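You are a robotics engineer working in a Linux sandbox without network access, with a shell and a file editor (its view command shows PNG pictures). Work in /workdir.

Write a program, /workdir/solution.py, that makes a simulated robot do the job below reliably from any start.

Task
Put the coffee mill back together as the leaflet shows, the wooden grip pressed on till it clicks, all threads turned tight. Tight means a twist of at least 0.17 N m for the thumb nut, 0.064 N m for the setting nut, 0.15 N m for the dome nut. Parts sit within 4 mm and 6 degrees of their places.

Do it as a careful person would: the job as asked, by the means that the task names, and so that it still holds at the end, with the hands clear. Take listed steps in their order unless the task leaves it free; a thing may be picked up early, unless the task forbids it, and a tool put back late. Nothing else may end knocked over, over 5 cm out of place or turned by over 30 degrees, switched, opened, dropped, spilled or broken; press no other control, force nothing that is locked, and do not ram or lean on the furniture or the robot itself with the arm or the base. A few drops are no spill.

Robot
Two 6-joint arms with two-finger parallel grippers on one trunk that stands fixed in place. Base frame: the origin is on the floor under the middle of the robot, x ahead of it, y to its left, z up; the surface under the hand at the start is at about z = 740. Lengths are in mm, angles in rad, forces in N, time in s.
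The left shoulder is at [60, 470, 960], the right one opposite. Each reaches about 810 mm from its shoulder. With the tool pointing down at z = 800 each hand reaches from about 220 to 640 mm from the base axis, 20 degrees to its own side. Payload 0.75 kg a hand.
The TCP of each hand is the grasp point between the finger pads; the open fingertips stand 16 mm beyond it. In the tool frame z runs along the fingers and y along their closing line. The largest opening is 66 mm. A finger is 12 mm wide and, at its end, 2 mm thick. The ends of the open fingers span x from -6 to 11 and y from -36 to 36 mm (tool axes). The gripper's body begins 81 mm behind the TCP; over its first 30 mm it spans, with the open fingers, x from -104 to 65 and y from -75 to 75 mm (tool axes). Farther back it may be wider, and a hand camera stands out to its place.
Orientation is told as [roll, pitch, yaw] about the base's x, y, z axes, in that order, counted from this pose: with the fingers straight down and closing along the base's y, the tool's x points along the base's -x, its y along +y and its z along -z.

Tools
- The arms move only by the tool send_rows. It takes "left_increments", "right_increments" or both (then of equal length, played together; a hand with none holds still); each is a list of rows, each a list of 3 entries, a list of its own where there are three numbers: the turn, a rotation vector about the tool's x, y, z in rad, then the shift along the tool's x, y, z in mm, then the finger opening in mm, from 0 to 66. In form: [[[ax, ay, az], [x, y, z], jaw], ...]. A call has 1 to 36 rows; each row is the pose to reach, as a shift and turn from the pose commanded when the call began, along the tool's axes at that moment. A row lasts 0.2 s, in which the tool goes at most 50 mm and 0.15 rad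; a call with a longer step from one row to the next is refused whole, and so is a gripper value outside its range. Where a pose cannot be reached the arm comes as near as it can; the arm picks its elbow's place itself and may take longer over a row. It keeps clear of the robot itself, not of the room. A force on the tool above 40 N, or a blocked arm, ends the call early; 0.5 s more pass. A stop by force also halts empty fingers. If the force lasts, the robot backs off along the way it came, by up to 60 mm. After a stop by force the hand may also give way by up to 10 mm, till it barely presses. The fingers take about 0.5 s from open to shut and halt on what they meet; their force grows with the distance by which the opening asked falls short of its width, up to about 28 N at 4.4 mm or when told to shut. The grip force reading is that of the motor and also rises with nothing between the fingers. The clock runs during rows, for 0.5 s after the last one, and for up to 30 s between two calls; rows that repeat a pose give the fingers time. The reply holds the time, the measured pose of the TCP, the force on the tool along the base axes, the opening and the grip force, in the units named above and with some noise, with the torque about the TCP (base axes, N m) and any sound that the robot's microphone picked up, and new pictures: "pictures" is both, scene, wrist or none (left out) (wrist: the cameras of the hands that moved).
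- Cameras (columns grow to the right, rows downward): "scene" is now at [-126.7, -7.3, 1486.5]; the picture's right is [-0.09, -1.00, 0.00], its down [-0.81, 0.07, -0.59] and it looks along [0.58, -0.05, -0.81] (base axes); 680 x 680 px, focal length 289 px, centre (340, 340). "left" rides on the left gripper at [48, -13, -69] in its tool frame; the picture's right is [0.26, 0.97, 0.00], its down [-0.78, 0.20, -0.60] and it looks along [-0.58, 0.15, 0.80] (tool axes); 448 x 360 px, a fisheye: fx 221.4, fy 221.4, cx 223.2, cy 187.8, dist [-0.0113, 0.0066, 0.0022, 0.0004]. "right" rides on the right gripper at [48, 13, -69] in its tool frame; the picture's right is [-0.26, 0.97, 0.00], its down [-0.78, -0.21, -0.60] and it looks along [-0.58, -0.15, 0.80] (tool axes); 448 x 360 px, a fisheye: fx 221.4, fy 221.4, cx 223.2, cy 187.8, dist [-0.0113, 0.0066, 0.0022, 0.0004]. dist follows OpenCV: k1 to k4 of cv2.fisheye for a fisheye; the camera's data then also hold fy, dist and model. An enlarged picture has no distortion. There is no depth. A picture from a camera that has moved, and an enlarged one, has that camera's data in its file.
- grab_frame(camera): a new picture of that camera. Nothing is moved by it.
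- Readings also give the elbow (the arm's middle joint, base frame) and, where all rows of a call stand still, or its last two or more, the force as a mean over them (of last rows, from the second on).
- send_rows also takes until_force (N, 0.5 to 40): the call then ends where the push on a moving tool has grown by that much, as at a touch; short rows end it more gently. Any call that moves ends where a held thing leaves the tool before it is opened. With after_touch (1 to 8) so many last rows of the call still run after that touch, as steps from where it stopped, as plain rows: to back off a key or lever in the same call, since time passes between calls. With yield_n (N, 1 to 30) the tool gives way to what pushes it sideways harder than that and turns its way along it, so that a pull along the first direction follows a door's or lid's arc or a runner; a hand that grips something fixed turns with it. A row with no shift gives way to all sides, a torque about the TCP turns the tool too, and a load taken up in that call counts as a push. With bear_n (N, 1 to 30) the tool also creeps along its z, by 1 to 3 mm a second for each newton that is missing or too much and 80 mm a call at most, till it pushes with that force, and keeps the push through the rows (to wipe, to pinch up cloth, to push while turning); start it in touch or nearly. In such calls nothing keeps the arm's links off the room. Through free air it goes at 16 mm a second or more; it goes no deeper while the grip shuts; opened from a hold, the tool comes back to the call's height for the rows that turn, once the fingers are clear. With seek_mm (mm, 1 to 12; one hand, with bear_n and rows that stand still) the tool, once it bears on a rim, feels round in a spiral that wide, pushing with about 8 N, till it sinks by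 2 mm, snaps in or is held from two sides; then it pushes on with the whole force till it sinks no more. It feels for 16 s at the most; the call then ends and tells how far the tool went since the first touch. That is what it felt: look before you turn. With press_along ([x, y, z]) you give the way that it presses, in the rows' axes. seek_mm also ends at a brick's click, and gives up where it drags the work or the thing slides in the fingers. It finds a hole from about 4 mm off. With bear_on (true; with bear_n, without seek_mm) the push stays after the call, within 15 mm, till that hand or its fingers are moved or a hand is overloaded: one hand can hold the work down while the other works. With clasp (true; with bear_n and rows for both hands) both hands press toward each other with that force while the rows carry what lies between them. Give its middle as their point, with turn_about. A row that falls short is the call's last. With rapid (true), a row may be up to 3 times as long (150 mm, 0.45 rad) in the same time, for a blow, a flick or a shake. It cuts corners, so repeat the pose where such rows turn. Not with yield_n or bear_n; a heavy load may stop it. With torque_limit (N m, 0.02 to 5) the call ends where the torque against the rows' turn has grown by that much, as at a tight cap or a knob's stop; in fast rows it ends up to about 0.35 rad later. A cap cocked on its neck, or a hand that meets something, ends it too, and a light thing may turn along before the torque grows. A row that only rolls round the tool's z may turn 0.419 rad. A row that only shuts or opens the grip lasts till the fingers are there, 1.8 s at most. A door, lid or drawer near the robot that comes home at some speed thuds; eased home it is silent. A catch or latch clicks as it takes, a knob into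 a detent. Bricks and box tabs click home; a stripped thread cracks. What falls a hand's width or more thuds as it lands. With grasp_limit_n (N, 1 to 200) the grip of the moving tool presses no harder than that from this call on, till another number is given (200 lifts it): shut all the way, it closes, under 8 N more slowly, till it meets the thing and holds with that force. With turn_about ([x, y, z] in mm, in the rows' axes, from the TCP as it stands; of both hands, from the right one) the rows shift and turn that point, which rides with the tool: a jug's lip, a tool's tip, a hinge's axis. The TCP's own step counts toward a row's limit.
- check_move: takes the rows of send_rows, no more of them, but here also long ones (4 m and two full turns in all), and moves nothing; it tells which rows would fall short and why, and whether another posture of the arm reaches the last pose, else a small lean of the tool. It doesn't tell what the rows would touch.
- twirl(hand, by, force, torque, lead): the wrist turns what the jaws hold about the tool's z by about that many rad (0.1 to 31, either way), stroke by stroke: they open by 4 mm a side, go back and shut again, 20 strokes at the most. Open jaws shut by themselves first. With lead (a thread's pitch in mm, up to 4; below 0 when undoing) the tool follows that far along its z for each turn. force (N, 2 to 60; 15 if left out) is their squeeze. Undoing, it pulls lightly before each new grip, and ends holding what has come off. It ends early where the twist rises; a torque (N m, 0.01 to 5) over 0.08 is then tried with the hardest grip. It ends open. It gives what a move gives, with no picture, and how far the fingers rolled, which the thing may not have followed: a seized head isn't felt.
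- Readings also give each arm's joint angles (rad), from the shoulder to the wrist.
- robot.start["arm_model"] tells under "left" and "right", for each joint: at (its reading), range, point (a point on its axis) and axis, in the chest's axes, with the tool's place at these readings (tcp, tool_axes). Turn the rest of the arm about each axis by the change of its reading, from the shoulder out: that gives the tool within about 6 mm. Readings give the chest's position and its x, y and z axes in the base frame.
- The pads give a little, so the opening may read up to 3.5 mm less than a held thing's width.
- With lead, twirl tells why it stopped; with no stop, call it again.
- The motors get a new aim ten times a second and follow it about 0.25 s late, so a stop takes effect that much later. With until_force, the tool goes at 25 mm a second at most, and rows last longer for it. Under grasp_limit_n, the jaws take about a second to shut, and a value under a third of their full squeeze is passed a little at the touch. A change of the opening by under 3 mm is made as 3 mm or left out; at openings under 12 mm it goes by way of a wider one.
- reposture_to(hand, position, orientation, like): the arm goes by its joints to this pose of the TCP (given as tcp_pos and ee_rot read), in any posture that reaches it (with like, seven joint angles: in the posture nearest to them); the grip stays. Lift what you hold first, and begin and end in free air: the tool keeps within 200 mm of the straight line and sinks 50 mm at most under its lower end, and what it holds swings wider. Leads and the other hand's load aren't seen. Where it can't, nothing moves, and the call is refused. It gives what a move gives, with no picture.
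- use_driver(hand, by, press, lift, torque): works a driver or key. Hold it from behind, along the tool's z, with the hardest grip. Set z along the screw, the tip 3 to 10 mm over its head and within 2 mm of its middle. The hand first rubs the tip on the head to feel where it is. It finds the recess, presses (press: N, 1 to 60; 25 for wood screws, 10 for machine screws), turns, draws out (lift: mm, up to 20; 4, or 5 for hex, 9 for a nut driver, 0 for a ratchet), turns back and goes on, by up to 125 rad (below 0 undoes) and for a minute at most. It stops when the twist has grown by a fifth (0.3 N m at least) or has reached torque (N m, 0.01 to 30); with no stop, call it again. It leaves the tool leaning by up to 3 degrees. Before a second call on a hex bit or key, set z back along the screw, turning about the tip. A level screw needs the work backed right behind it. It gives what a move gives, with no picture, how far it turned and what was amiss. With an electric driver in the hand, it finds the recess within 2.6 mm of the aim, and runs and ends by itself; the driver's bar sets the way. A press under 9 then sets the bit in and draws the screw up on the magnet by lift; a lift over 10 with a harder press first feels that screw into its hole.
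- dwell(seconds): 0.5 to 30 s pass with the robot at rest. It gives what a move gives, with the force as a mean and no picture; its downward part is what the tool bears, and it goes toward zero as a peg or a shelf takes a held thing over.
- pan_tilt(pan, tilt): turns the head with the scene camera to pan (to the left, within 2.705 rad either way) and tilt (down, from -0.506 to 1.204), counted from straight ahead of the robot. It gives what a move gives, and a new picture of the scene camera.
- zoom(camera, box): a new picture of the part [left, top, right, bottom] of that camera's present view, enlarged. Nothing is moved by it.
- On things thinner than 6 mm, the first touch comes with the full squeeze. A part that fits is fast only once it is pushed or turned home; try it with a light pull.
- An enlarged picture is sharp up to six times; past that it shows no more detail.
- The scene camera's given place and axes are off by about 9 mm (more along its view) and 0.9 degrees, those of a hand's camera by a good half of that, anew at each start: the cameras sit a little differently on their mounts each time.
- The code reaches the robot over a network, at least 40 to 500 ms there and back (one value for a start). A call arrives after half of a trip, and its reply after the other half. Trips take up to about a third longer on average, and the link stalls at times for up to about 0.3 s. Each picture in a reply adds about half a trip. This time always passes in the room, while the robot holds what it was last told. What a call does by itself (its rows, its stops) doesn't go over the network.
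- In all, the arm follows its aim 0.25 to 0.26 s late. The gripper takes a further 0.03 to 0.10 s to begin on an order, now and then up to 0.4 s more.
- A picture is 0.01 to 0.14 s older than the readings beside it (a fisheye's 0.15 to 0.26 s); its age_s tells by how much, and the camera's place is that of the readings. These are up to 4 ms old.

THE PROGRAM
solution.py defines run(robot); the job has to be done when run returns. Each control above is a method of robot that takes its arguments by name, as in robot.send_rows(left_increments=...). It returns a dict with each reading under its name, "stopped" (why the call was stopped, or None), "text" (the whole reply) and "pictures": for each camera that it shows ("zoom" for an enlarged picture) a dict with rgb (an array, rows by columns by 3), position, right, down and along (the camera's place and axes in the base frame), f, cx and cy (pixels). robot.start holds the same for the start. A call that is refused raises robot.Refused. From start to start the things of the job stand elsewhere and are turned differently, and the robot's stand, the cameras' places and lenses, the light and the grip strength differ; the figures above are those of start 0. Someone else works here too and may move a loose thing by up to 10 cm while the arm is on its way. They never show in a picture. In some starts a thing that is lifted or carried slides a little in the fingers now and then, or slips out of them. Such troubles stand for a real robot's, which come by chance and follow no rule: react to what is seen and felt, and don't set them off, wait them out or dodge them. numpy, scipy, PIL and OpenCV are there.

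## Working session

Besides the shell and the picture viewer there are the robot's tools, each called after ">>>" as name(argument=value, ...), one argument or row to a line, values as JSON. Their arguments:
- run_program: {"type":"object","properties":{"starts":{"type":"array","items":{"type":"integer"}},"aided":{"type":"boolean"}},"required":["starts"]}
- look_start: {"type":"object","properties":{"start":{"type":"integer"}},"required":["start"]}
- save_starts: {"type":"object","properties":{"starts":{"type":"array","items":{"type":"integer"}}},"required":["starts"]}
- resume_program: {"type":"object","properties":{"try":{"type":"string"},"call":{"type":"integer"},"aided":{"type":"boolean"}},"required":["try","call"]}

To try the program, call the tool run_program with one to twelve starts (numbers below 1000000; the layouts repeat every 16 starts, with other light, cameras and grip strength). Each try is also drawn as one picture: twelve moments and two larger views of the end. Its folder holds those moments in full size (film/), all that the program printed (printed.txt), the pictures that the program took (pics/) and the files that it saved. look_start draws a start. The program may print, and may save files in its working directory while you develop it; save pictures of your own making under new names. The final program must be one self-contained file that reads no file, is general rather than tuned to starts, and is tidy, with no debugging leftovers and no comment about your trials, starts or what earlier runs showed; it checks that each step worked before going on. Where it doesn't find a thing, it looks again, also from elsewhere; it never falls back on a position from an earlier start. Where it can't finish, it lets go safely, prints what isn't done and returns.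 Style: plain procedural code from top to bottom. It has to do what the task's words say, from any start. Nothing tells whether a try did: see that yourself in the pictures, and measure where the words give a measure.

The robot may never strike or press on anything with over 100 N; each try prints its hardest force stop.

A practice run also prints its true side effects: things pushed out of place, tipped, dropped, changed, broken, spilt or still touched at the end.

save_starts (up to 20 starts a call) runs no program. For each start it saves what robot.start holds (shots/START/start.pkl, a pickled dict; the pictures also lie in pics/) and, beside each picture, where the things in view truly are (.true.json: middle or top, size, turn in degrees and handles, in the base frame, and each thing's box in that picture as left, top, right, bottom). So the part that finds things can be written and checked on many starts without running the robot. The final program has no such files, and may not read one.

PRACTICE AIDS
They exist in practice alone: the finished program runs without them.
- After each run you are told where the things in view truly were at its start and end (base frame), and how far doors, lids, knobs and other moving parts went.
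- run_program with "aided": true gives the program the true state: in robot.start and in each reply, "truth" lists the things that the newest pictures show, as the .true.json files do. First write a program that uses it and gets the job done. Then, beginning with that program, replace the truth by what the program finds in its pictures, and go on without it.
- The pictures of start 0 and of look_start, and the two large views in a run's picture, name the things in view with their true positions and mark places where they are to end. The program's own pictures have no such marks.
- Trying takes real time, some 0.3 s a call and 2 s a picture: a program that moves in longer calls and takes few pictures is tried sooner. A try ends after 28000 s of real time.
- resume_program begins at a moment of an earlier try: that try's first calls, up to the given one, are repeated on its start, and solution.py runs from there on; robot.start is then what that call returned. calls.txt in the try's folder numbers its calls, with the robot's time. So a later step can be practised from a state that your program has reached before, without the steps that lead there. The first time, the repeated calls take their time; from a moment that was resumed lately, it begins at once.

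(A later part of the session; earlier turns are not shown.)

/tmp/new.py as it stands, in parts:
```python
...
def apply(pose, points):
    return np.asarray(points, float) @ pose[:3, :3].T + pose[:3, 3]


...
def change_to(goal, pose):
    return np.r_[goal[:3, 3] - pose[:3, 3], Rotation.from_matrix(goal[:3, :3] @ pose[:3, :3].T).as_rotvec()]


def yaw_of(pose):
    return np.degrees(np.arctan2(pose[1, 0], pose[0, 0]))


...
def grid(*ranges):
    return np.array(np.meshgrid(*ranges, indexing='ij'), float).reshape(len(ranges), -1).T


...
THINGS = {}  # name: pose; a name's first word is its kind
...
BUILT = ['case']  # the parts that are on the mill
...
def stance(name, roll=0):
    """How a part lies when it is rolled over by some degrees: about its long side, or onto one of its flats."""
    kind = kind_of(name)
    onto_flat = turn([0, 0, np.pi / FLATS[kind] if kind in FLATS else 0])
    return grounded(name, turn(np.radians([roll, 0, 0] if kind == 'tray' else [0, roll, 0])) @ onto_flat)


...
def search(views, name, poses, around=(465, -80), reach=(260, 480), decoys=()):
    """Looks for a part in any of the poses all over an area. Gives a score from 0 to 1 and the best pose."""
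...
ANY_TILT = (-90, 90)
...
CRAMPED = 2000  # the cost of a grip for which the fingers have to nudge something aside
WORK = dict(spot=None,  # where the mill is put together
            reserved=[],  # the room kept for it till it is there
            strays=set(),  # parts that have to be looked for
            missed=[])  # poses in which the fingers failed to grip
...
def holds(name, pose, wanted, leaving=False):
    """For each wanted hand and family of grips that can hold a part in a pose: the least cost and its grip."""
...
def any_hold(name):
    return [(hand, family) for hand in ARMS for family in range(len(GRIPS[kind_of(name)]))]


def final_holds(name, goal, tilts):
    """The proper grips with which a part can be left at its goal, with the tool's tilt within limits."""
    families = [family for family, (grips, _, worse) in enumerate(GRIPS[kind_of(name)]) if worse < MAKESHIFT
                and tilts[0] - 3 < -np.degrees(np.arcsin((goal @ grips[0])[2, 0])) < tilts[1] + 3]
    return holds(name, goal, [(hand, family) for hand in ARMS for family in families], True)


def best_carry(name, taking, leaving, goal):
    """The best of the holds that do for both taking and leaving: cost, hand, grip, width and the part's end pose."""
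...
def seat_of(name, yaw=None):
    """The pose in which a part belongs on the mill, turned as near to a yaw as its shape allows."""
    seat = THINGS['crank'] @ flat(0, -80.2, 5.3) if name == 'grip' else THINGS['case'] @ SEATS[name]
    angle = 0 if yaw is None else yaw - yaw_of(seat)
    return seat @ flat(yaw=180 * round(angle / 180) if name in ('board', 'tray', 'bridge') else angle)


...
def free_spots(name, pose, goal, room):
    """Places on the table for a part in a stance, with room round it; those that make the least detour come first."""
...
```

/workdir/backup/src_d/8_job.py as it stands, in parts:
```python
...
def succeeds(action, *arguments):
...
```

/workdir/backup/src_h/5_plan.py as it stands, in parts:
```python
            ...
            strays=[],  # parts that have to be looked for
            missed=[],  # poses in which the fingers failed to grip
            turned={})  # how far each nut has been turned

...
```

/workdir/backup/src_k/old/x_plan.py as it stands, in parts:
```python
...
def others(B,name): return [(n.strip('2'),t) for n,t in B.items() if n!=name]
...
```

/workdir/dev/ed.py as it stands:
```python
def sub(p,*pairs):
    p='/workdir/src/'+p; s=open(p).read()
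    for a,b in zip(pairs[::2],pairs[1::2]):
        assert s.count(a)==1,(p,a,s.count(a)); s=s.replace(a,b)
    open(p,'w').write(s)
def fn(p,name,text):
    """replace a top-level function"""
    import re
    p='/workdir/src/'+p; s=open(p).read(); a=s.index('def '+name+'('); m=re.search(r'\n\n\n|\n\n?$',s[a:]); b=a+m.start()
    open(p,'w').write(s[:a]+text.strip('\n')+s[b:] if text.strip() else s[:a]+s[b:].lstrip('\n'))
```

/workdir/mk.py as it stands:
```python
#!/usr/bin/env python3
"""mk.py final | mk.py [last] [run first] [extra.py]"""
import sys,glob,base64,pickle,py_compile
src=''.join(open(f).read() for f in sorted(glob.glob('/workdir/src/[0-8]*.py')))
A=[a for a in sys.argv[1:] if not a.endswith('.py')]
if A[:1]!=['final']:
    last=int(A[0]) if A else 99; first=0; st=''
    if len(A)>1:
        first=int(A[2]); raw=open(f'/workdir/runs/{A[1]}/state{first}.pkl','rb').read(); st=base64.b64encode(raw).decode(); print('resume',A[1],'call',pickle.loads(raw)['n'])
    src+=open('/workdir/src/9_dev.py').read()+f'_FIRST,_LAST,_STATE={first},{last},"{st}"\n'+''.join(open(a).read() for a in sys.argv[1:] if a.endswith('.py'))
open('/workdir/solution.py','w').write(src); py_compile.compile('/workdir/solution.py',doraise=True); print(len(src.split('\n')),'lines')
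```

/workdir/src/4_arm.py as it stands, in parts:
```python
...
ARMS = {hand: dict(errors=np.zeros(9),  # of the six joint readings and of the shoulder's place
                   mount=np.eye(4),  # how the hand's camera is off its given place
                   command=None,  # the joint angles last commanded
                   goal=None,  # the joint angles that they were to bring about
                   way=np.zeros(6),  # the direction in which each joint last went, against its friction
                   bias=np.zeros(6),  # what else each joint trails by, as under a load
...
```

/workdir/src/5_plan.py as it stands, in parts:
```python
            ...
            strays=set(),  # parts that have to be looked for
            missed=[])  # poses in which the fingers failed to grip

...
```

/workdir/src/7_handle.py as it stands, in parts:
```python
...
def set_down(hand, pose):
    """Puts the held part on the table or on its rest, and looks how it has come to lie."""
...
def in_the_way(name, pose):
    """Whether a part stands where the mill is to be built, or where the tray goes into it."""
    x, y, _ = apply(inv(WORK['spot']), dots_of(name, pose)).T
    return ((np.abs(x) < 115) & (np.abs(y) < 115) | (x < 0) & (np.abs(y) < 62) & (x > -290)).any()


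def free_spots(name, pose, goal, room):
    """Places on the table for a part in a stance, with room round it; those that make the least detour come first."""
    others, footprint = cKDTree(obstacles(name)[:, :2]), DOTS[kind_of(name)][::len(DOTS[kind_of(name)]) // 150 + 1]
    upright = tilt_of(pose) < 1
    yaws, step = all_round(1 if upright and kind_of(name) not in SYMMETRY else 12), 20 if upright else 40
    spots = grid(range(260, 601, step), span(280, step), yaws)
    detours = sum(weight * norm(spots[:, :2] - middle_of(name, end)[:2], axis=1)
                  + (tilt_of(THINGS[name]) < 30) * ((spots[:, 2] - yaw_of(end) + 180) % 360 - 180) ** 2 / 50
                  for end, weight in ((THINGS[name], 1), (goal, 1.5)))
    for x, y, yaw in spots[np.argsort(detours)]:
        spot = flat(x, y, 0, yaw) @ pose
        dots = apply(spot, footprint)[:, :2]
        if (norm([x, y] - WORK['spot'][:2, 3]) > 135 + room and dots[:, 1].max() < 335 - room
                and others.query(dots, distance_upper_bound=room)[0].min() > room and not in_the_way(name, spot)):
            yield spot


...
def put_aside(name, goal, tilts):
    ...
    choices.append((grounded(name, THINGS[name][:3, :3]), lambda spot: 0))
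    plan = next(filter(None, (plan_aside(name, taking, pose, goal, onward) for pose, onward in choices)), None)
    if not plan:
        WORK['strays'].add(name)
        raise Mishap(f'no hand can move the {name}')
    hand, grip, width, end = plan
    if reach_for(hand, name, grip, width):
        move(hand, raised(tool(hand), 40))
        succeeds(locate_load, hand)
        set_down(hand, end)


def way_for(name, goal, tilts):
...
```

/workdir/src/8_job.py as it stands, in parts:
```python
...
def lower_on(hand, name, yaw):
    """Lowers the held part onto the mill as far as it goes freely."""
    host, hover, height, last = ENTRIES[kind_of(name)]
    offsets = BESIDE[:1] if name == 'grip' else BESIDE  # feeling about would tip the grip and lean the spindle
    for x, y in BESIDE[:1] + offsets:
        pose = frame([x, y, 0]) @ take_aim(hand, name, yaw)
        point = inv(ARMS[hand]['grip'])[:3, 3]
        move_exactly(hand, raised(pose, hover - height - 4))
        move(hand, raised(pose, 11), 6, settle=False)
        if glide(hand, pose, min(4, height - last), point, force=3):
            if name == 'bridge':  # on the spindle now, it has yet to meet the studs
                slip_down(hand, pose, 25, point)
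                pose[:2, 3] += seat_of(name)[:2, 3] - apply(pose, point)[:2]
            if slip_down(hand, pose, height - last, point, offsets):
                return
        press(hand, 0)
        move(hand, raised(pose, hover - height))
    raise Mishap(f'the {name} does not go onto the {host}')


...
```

```bash
cd /workdir && awk '/step 18 /{f=1} /step 19 /{f=0} f' runs/067_start124/log.txt > /tmp/l.txt; wc -l /tmp/l.txt; head -32 /tmp/l.txt | grep -v NEWS | cut -c1-190; grep -E "load|take|\. spindle|MISHAP|let_go" /tmp/l.txt | cut -c1-170 | tail -32
```

```text
434 /tmp/l.txt
[1359 1820s] ======== step 18 crank cpu 71
[1362 1831s] locate right True 0.74/306 moved [ 0.1  1.9 -1. ] crank [ 442.  -109.9  748.6] y-4 ERR[ 3.2  4.9 -1.9] dy0.9 t0.0/0
[1372 1841s] glide True -1.2 at0 [-0.1 -1.1 -1.3] end [-0.1 -1.1 -1.3  2. ]
[1376 1844s] take right crank [ 441.8 -112.   761. ] az-94/t-0 miss [-0.1 -0.1  5.6 -0.1  0.3 -0.1] w 18.1
[1377 1847s] vantage [18.  0.  0.] [277.9  11.3 970.8] az2/t0
[1379 1853s] load 0.81/232 [-0.4 -1.4 -7.4  0.5 -0.1 -0.2] crank [278.3   8.8 959.4] y92 ERR[ 0.6  2.2 -0.1] dy0.9 t0.6/0
[1380 1853s] mill [ 0.   1.8 -0.6  0.4  0.1  0. ] cas 0.00/0 boa 0.95/193 tra 0.00/0 rin 0.92/55 spi 0.78/40 hop 0.98/297 bri 0.95/100 thu 0.88/64 thu 0.86/75 spa 0.00/0 set 0.81/122
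[1380 1853s]    . case [257.8  13.3 740.6] y92 ERR[0.6 1.8 0.6] dy0.9 t0.4/0
[1380 1853s]    . spindle [257.7  12.4 810.6] y48 ERR[0.1 1.8 0.1] dy-0.0 t0.7/0
[1380 1853s]    . setting [258.1  11.4 885. ] y-28 ERR[0.1 1.4 0.9] dy0.8 t0.1/0
[1394 1866s] glide True 4 at0 [-0.  -0.9  0.2] end [ 0.4  0.  -4.1  0.9]
[1408 1878s] glide False 27.0 
     x [ 0.4  0.2 -0.3  0.1  0.3  0.   0.1  0.   0.2  0.1  0.1  0.2  0.3  0.2] 
     y [ 0.7 -0.  -0.3 -0.2  0.4 -0.1 -0.1 -0.1  0.6 -0.2 -0.2  0.2  0.7  0.7] 
     z [ -5.7  -7.8 -10.9 -12.2 -14.1 -16.4 -18.4 -20.2 -22.6 -24.5 -24.5 -24.4 -24.5 -24.6] 
     F [ 0.8  1.   1.6  1.3  1.5  1.3  1.4  0.5  1.2  7.7  6.6 10.4 11.2 13. ]
[1416 1886s] glide False 27.0 
     x [-0.7 -0.1  0.3  0.3  0.3  0.3] 
     y [ 0.  -0.1  0.   0.3  0.5  0.4] 
     z [-21.6 -24.2 -24.6 -24.3 -24.4 -24.4] 
     F [ 1.5  1.1  6.2 10.5 11.9 11.6]
[1425 1894s] glide False 27.0 
     x [0.5 0.6 0.3 0.5 0.6 0.5 0.4] 
     y [-0.1  0.5 -0.   0.2  0.4  0.2  0.1] 
     z [-20.2 -22.4 -24.4 -24.5 -24.5 -24.4 -24.5] 
     F [ 0.8  1.3  4.1  9.6 11.8 11.7 13.4]
[1433 1902s] glide False 27.0 
     x [0.5 0.7 0.7 0.8 0.8 0.8] 
     y [-0.8  0.2 -0.2 -0.   0.1  0.6] 
     z [-21.8 -22.3 -24.3 -24.3 -24.3 -24.5] 
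     F [ 1.4  2.   5.9  8.1 10.  11.1]
[1442 1911s] glide False 27.0 
[1376 1844s] take right crank [ 441.8 -112.   761. ] az-94/t-0 miss [-0.1 -0.1  5.6 -0.1  0.3 -0.1] w 18.1
[1379 1853s] load 0.81/232 [-0.4 -1.4 -7.4  0.5 -0.1 -0.2] crank [278.3   8.8 959.4] y92 ERR[ 0.6  2.2 -0.1] dy0.9 t0.6/0
[1380 1853s]    . spindle [257.7  12.4 810.6] y48 ERR[0.1 1.8 0.1] dy-0.0 t0.7/0
[1481 1951s] load 0.80/220 [-0.5  1.   0.3  0.1  1.1 -0.1] crank [280.4   9.8 952.6] y91 ERR[0.8 2.8 0.2] dy0.4 t1.5/2
[1482 1951s]    . spindle [257.9  13.9 810.2] y48 ERR[-0.3  1.8 -0.3] dy0.0 t0.8/0
[1586 2052s] load 0.79/214 [ 0.3  0.  -1.4  0.2  4.8 -0.6] crank [280.8  13.  953. ] y92 ERR[0.8 2.4 0. ] dy1.0 t5.0/5
[1587 2052s]    . spindle [258.5  14.1 810.6] y48 ERR[-0.1  1.9  0.1] dy0.0 t0.5/0
[1692 2154s] load 0.78/208 [-0.1 -0.   0.7 -0.   1.  -0.1] crank [279.4  11.9 950.5] y92 ERR[0.9 2.1 0.1] dy0.7 t1.2/2
[1693 2154s]    . spindle [258.6  14.4 810.5] y48 ERR[0.2 1.4 0. ] dy0.0 t0.6/0
[1792 2250s] load 0.75/212 [ 0.2  0.2 -0.9 -0.2  1.5  0. ] crank [280.7  12.8 952. ] y92 ERR[0.2 2.8 0.3] dy0.5 t1.7/2
[1793 2250s]    . spindle [259.   15.  810.8] y48 ERR[-0.4  2.   0.3] dy-0.0 t0.6/0
[1897 2351s] load 0.76/195 [-0.9  0.9  0.5 -0.1  0.9 -0.3] crank [282.5  13.1 953.2] y92 ERR[1.  2.3 0.9] dy0.7 t1.2/2
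[1898 2351s]    . spindle [259.5  15.9 810.7] y48 ERR[0.2 2.  0.2] dy-0.0 t0.7/0
[2000 2450s] load 0.75/199 [ 0.5 -0.3  0.4 -0.1  1.4  0.1] crank [283.   13.4 952.7] y91 ERR[0.5 2.3 0.1] dy0.3 t1.7/2
[2001 2450s]    . spindle [259.8  16.3 810.5] y48 ERR[ 0.4  2.3 -0. ] dy-0.0 t0.7/0
[2020 2470s] load 0.75/194 [-0.2  0.6 -0.4  0.1  0.3 -0.2] crank [282.7  13.8 954.3] y91 ERR[1.  2.7 0.4] dy0.3 t0.6/1
[2021 2470s]    . spindle [259.9  16.8 810.7] y48 ERR[0.5 2.7 0.2] dy-0.0 t0.6/0
[2044 2494s] load 0.78/205 [ 0.6 -1.1 -0.2 -0.   0.4  0.1] crank [282.9  14.7 952.8] y91 ERR[ 0.2  2.7 -0.1] dy0.5 t0.7/1
[2045 2494s]    . spindle [259.5  15.9 810.7] y48 ERR[0.2 2.  0.2] dy0.0 t0.7/0
[2066 2515s] load 0.82/172 [-0.1  0.7 -0.7 -1.3  6.6 -0.4] crank [281.6  13.3 952.1] y92 ERR[-0.2  2.7  0.8] dy0.2 t7.1/7
[2067 2515s]    . spindle [259.6  16.2 810.7] y48 ERR[-0.7  2.3  0.2] dy-0.0 t0.7/0
[2166 2613s] MISHAP the crank does not go onto the spindle
[2179 2632s] let_go [ 444.  -108.3  758. ] az-96/t18 w 18.1
[2188 2646s]    . spindle [259.5  15.6 810.6] y48 ERR[-0.7  1.4  0. ] dy0.0 t0.8/0
[2202 2665s] take right crank [ 442.9 -109.8  764.5] az-89/t12 miss [ 0.4 -0.3  4.1  0.1  0.1 -0.2] w 18.1
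[2205 2673s] load 0.77/227 [-1.4 -0.2 -5.8  0.3 -0.1  0.5] crank [271.    5.4 955.6] y91 ERR[0.3 2.4 1.2] dy0.3 t0.6/0
[2206 2673s]    . spindle [259.3  16.2 811.1] y48 ERR[-0.9  2.   0.6] dy-0.0 t0.9/0
[2237 2701s] let_go [261.6  16.5 911.3] az3/t12 w 18.1
[2241 2706s]    . spindle [259.3  14.7 810.8] y48 ERR[-0.9  0.9  0.3] dy-0.0 t0.8/0
```

```bash
cd /workdir && python3 - <<'E'
import glob,re,collections,numpy as np
np.set_printoptions(precision=1,suppress=True,linewidth=200)
D=collections.defaultdict(list)
for f in glob.glob('runs/05[78]_*/log.txt')+glob.glob('runs/067_*/log.txt'):
    for l in open(f):
        m=re.search(r'take (\w+) (\w+).*miss \[([^\]]*)\]',l)
        if m: D[m[2]].append(float(m[3].split()[2]))
for k,v in D.items(): print(k,len(v),np.percentile(v,[5,50,90]),np.sort(v)[-5:])
E
grep -n -A4 "_wrap('take')" src/9_dev.py | cut -c1-250
cat > /tmp/t1.py <<'E'
exec(open('/workdir/dev/lib.py').read())
def load(f):
    S=pickle.loads(pickle.load(open(f,'rb'))['before']) if '/v' in f else pickle.load(open(f,'rb'))
    THINGS.clear(); THINGS.update(S['THINGS']); BUILT[:]=S['BUILT']; WORK.update(S['WORK'])
    for h in ARMS: ARMS[h].update(S['ARMS'][h])
for f in ['/workdir/runs/067_start127/state2.pkl']+glob.glob('/workdir/runs/067_start127/v0171*'):
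    load(f); goal=seat_of('board'); name='board'
    placing=final_holds('board',goal,ANY_TILT); taking=holds(name,THINGS[name],any_hold(name)); print(len(taking),[k for k in taking if k[1]<48])
    for room in (45,25,12):
        t=time.time(); S=list(free_spots(name,stance(name),goal,room)); t1=time.time(); ok=[]
        for i,spot in enumerate(S[:600]):
            cost,*plan=best_carry(name,taking,holds(name,spot,taking,True),spot)
            if plan and best_carry(name,holds(name,spot,placing),placing,goal)[0]<CRAMPED: ok.append((i,*spot[:2,3].round(),round(yaw_of(spot))))
        print(room,len(S),f'{t1-t:.1f}s {time.time()-t1:.1f}s',len(ok),[tuple(map(int,o)) for o in ok[:6]])
E
python3 /tmp/t1.py
```

```text
case 36 [-1.1  0.4  2.2] [2.  2.4 2.6 2.7 3. ]
board 53 [-0.4  1.3  2.7] [2.9 2.9 3.3 3.4 3.5]
tray 68 [-1.2  1.2  2.6] [3.  3.2 3.3 3.5 3.6]
ring 35 [-0.6  1.5  3.1] [2.9 3.2 3.3 3.8 3.9]
spindle 34 [-0.6  0.9  2.5] [2.4 2.5 3.9 4.1 4.9]
hopper 34 [-1.5 -0.2  1.9] [1.8 2.  2.8 2.8 2.9]
bridge 82 [-2.9 -1.8  1.8] [2.2 2.5 2.5 2.8 3. ]
thumb 73 [-0.6  1.   2.9] [3.4 3.5 3.8 3.9 3.9]
spacer 33 [-0.7  1.2  2.4] [2.2 2.4 2.6 3.3 3.5]
setting 38 [-1.1  0.9  2.7] [2.6 2.8 2.8 2.8 3.6]
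crank 37 [-0.2  1.2  2.6] [2.6 2.6 2.8 4.1 5.6]
collar 34 [-0.2  1.   2.6] [2.6 2.6 2.7 3.2 3.3]
dome 35 [-0.6  1.4  2.1] [2.1 2.1 2.3 2.7 3. ]
grip 36 [-1.1  0.9  2.1] [1.8 2.5 2.9 3.4 3.8]
103:@_wrap('take')
104-def _(old, hand, name, grip, width):
105-    try: old(hand, name, grip, width)
106-    finally: _p('take', hand, name, _desc(tool(hand)), 'miss', change_to(inv(THINGS[name] @ grip) @ tool(hand), np.eye(4)) * [1, 1, 1, 57, 57, 57], 'w', reading(hand, 'width'))
107-@_wrap('let_go')
31 [('left', 6), ('left', 8), ('left', 10), ('left', 12), ('left', 19), ('left', 21)]
45 0 0.5s 0.0s 0 []
25 33 0.4s 0.4s 4 [(0, 580, 61, 30), (10, 600, -20, 0), (19, 581, 60, -60), (22, 600, -20, 180)]
12 134 0.4s 3.1s 62 [(0, 540, 81, 60), (1, 540, 101, 60), (2, 560, 81, 60), (4, 540, 100, 90), (5, 560, 100, 90), (6, 560, 81, 30)]
47 [('left', 4), ('left', 6), ('left', 7), ('left', 8), ('left', 9), ('left', 10), ('left', 11), ('left', 12), ('left', 13), ('left', 18), ('left', 19)]
45 0 0.4s 0.0s 0 []
25 33 0.4s 0.5s 4 [(0, 580, 61, 30), (10, 600, -20, 0), (19, 581, 60, -60), (21, 600, -20, 180)]
12 134 0.4s 4.1s 64 [(0, 540, 81, 60), (2, 560, 81, 60), (3, 540, 101, 60), (5, 540, 100, 90), (6, 580, 61, 30), (8, 560, 81, 30)]
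```

```bash
cd /workdir && python3 - <<'E'
exec(open('dev/ed.py').read())
sub('5_plan.py','''            missed=[])  # poses in which the fingers failed to grip''','''            missed=[],  # poses in which the fingers failed to grip
            used=[])  # poses in which parts have been put aside''')
sub('7_handle.py','''                and others.query(dots, distance_upper_bound=room)[0].min() > room and not in_the_way(name, spot)):
''','''                and others.query(dots, distance_upper_bound=room)[0].min() > room and not in_the_way(name, spot)
                and all(norm(change_to(spot, used) * [1, 1, 1, 60, 60, 60]) > 15 for used in WORK['used'])):
''','''        succeeds(locate_load, hand)
        set_down(hand, end)
''','''        succeeds(locate_load, hand)
        WORK['used'].append(end)
        set_down(hand, end)
''','''    """Places on the table for a part in a stance, with room round it; those that make the least detour come first."""''',
'''    """Untried places on the table for a part in a stance, with room round it; those of least detour come first."""''')
sub('8_job.py','''        point = inv(ARMS[hand]['grip'])[:3, 3]
''','''        point = inv(ARMS[hand]['grip'])[:3, 3]
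        if name == 'crank':  # taken from its rest, it may have the fingertips standing out below it
            last = max(last, 1.5 - apply(ARMS[hand]['grip'], grid((-6, 11), [0], [16]))[:, 2].min())
''')
E
sed -n '/^def best_carry/,/^def lifted/p' src/5_plan.py | head -3; f=$(ls shots/*/pics/*scene*.true.json | head -1); python3 -c "
import json,sys
T=json.load(open('$f')); T=T if isinstance(T,list) else T
print(type(T), {k for t in (T if isinstance(T,list) else T.get('things',[])) for k in t}); print([t for t in (T if isinstance(T,list) else T.get('things',[])) if 'crank' in t['name']])"
```

```text
def best_carry(name, taking, leaving, goal):
    """The best of the holds that do for both taking and leaving: cost, hand, grip, width and the part's end pose."""
    plans = [(np.inf,)]
<class 'dict'> {'size', 'box', 'centre', 'yaw', 'tilt', 'foot_top_z', 'name'}
[{'name': 'mill crank', 'centre': [338.0, -104.0, 761.0], 'size': [97.0, 19.0, 22.0], 'yaw': -98.0, 'tilt': 0, 'foot_top_z': [750.0, 772.0], 'box': [336, 347, 368, 355]}]
```

```bash
cd /workdir && python3 - <<'E'
exec(open('dev/ed.py').read())
sub('5_plan.py','''used=[])  # poses in which parts have been put aside''','''used=[])  # places at which parts have been put aside''')
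sub('7_handle.py','''all(norm(change_to(spot, used) * [1, 1, 1, 60, 60, 60]) > 15 for used in WORK['used'])''','''all(norm(spot[:2, 3] - used) > 12 for used in WORK['used'])''',
'''WORK['used'].append(end)''','''WORK['used'].append(end[:2, 3])''')
E
awk 'length>120{print FILENAME": "FNR}' src/[1-8]*.py; (python3 dev/mock.py 0 1 2 3 4 5 6 7 > /tmp/m1.txt &  python3 dev/mock.py 8 9 10 11 12 13 14 15 > /tmp/m2.txt; wait); cat /tmp/m1.txt /tmp/m2.txt | grep -v "^==" | tr '\n' ' '; grep -c "grip:" /tmp/m1.txt /tmp/m2.txt; cat dev/mock3.py | cut -c1-220
```

```text
   sim 1329s calls 626 cpu 17    sim 1324s calls 625 cpu 14    sim 1309s calls 624 cpu 14    sim 1272s calls 604 cpu 11    sim 1277s calls 603 cpu 11    sim 1266s calls 602 cpu 11    sim 1230s calls 583 cpu 11    sim 1319s calls 623 cpu 13    sim 1268s calls 602 cpu 10    sim 1328s calls 625 cpu 13    sim 1283s calls 604 cpu 11    sim 1312s calls 623 cpu 14    sim 1279s calls 604 cpu 14    sim 1311s calls 623 cpu 13    sim 1225s calls 582 cpu 10    sim 1414s calls 667 cpu 18 /tmp/m1.txt:8
/tmp/m2.txt:8
"""Shove planning test: mock3.py seeds... kinds... [r=100]"""
import sys; A=sys.argv[1:]; sys.argv[1:]=[]
src=open('/workdir/dev/mock.py').read(); exec(src[:src.index('for s in [int(a)')])
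import io,contextlib
def examine(name): return True
R=([float(a[2:]) for a in A if a.startswith('r=')]+[100])[0]; V='v' in A
res={}
for s in range(*[int(a) for a in A if a.isdigit()]):
  for name in [a for a in A if a in SEATS] or list(SEATS):
        rng=np.random.default_rng([s,list(SEATS).index(name)])
        t=time.process_time(); THINGS.clear(); THINGS.update(from_truth(LAY[s%16])); WORK.update(reserved=[],strays=set(),missed=[])
        for i,n in enumerate(n for n in SEATS if n not in THINGS): THINGS[n]=flat(330+50*i,-430,TABLE)
        THINGS['rest'] = THINGS['board'] @ flat(z=-10); THINGS['rest 2'] = THINGS['bridge'] @ flat(-27, 0, -10)
        BUILT[:]=['case']
        for h in ARMS: Q[h]=inverse(h,aim([340,390*np.sign(SHOULDERS[h][1]),1020],0)); anchor(h); ARMS[h].update(held=None,jaw=66)
        if name!='case':
            with contextlib.redirect_stdout(io.StringIO()): bring_case()
            BUILT[:]=list(SEATS)[:list(SEATS).index(name)]
            for n in BUILT: THINGS[n]=seat_of(n,CRANK_YAW if n=='crank' else None)
        tr=cKDTree(obstacles(name,*(['rest'] if name=='board' else ['rest 2'] if name in('bridge','crank') else [])))
        for k in range(300):
            a=rng.uniform(0,7); r=rng.uniform(.3,1)*R; P=frame([r*np.cos(a),r*np.sin(a),0])@THINGS[name]@flat(yaw=rng.uniform(-20,20))
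            if tr.query(dots_of(name,P))[0].min()>4 and (name in('board',) or dots_of(name,P)[:,0].max()<728): break
        else: continue
        THINGS[name]=P; out=io.StringIO()
        goal=THINGS['case']@TRAY_IN_HAND if name=='tray' else None if name=='case' else raised(seat_of(name),ENTRIES[kind_of(name)][3])
        try:
            with contextlib.redirect_stdout(out): bring_case() if name=='case' else way_for(name,goal,tilts_for(name))
            ok=1
        except Mishap as e: ok=0; out.write(f' MISHAP {e}')
        res.setdefault(name,[]).append(ok)
        if V or not ok: print(s,f'{name} {P[0,3]:.0f},{P[1,3]:.0f},{yaw_of(P):.0f}:',out.getvalue()[-200:],f'cpu {time.process_time()-t:.0f}',flush=True)
print({k:f'{sum(v)}/{len(v)}' for k,v in res.items()})
```

```bash
cd /workdir && sed -i 's/WORK.update(reserved=\[\],strays=set(),missed=\[\])/WORK.update(reserved=[],strays=set(),missed=[],used=[])/' dev/mock3.py && cp -r src backup/src_l && ./mk.py final && cp solution.py backup/solution_final_068.py
```

```text
2140 lines
```

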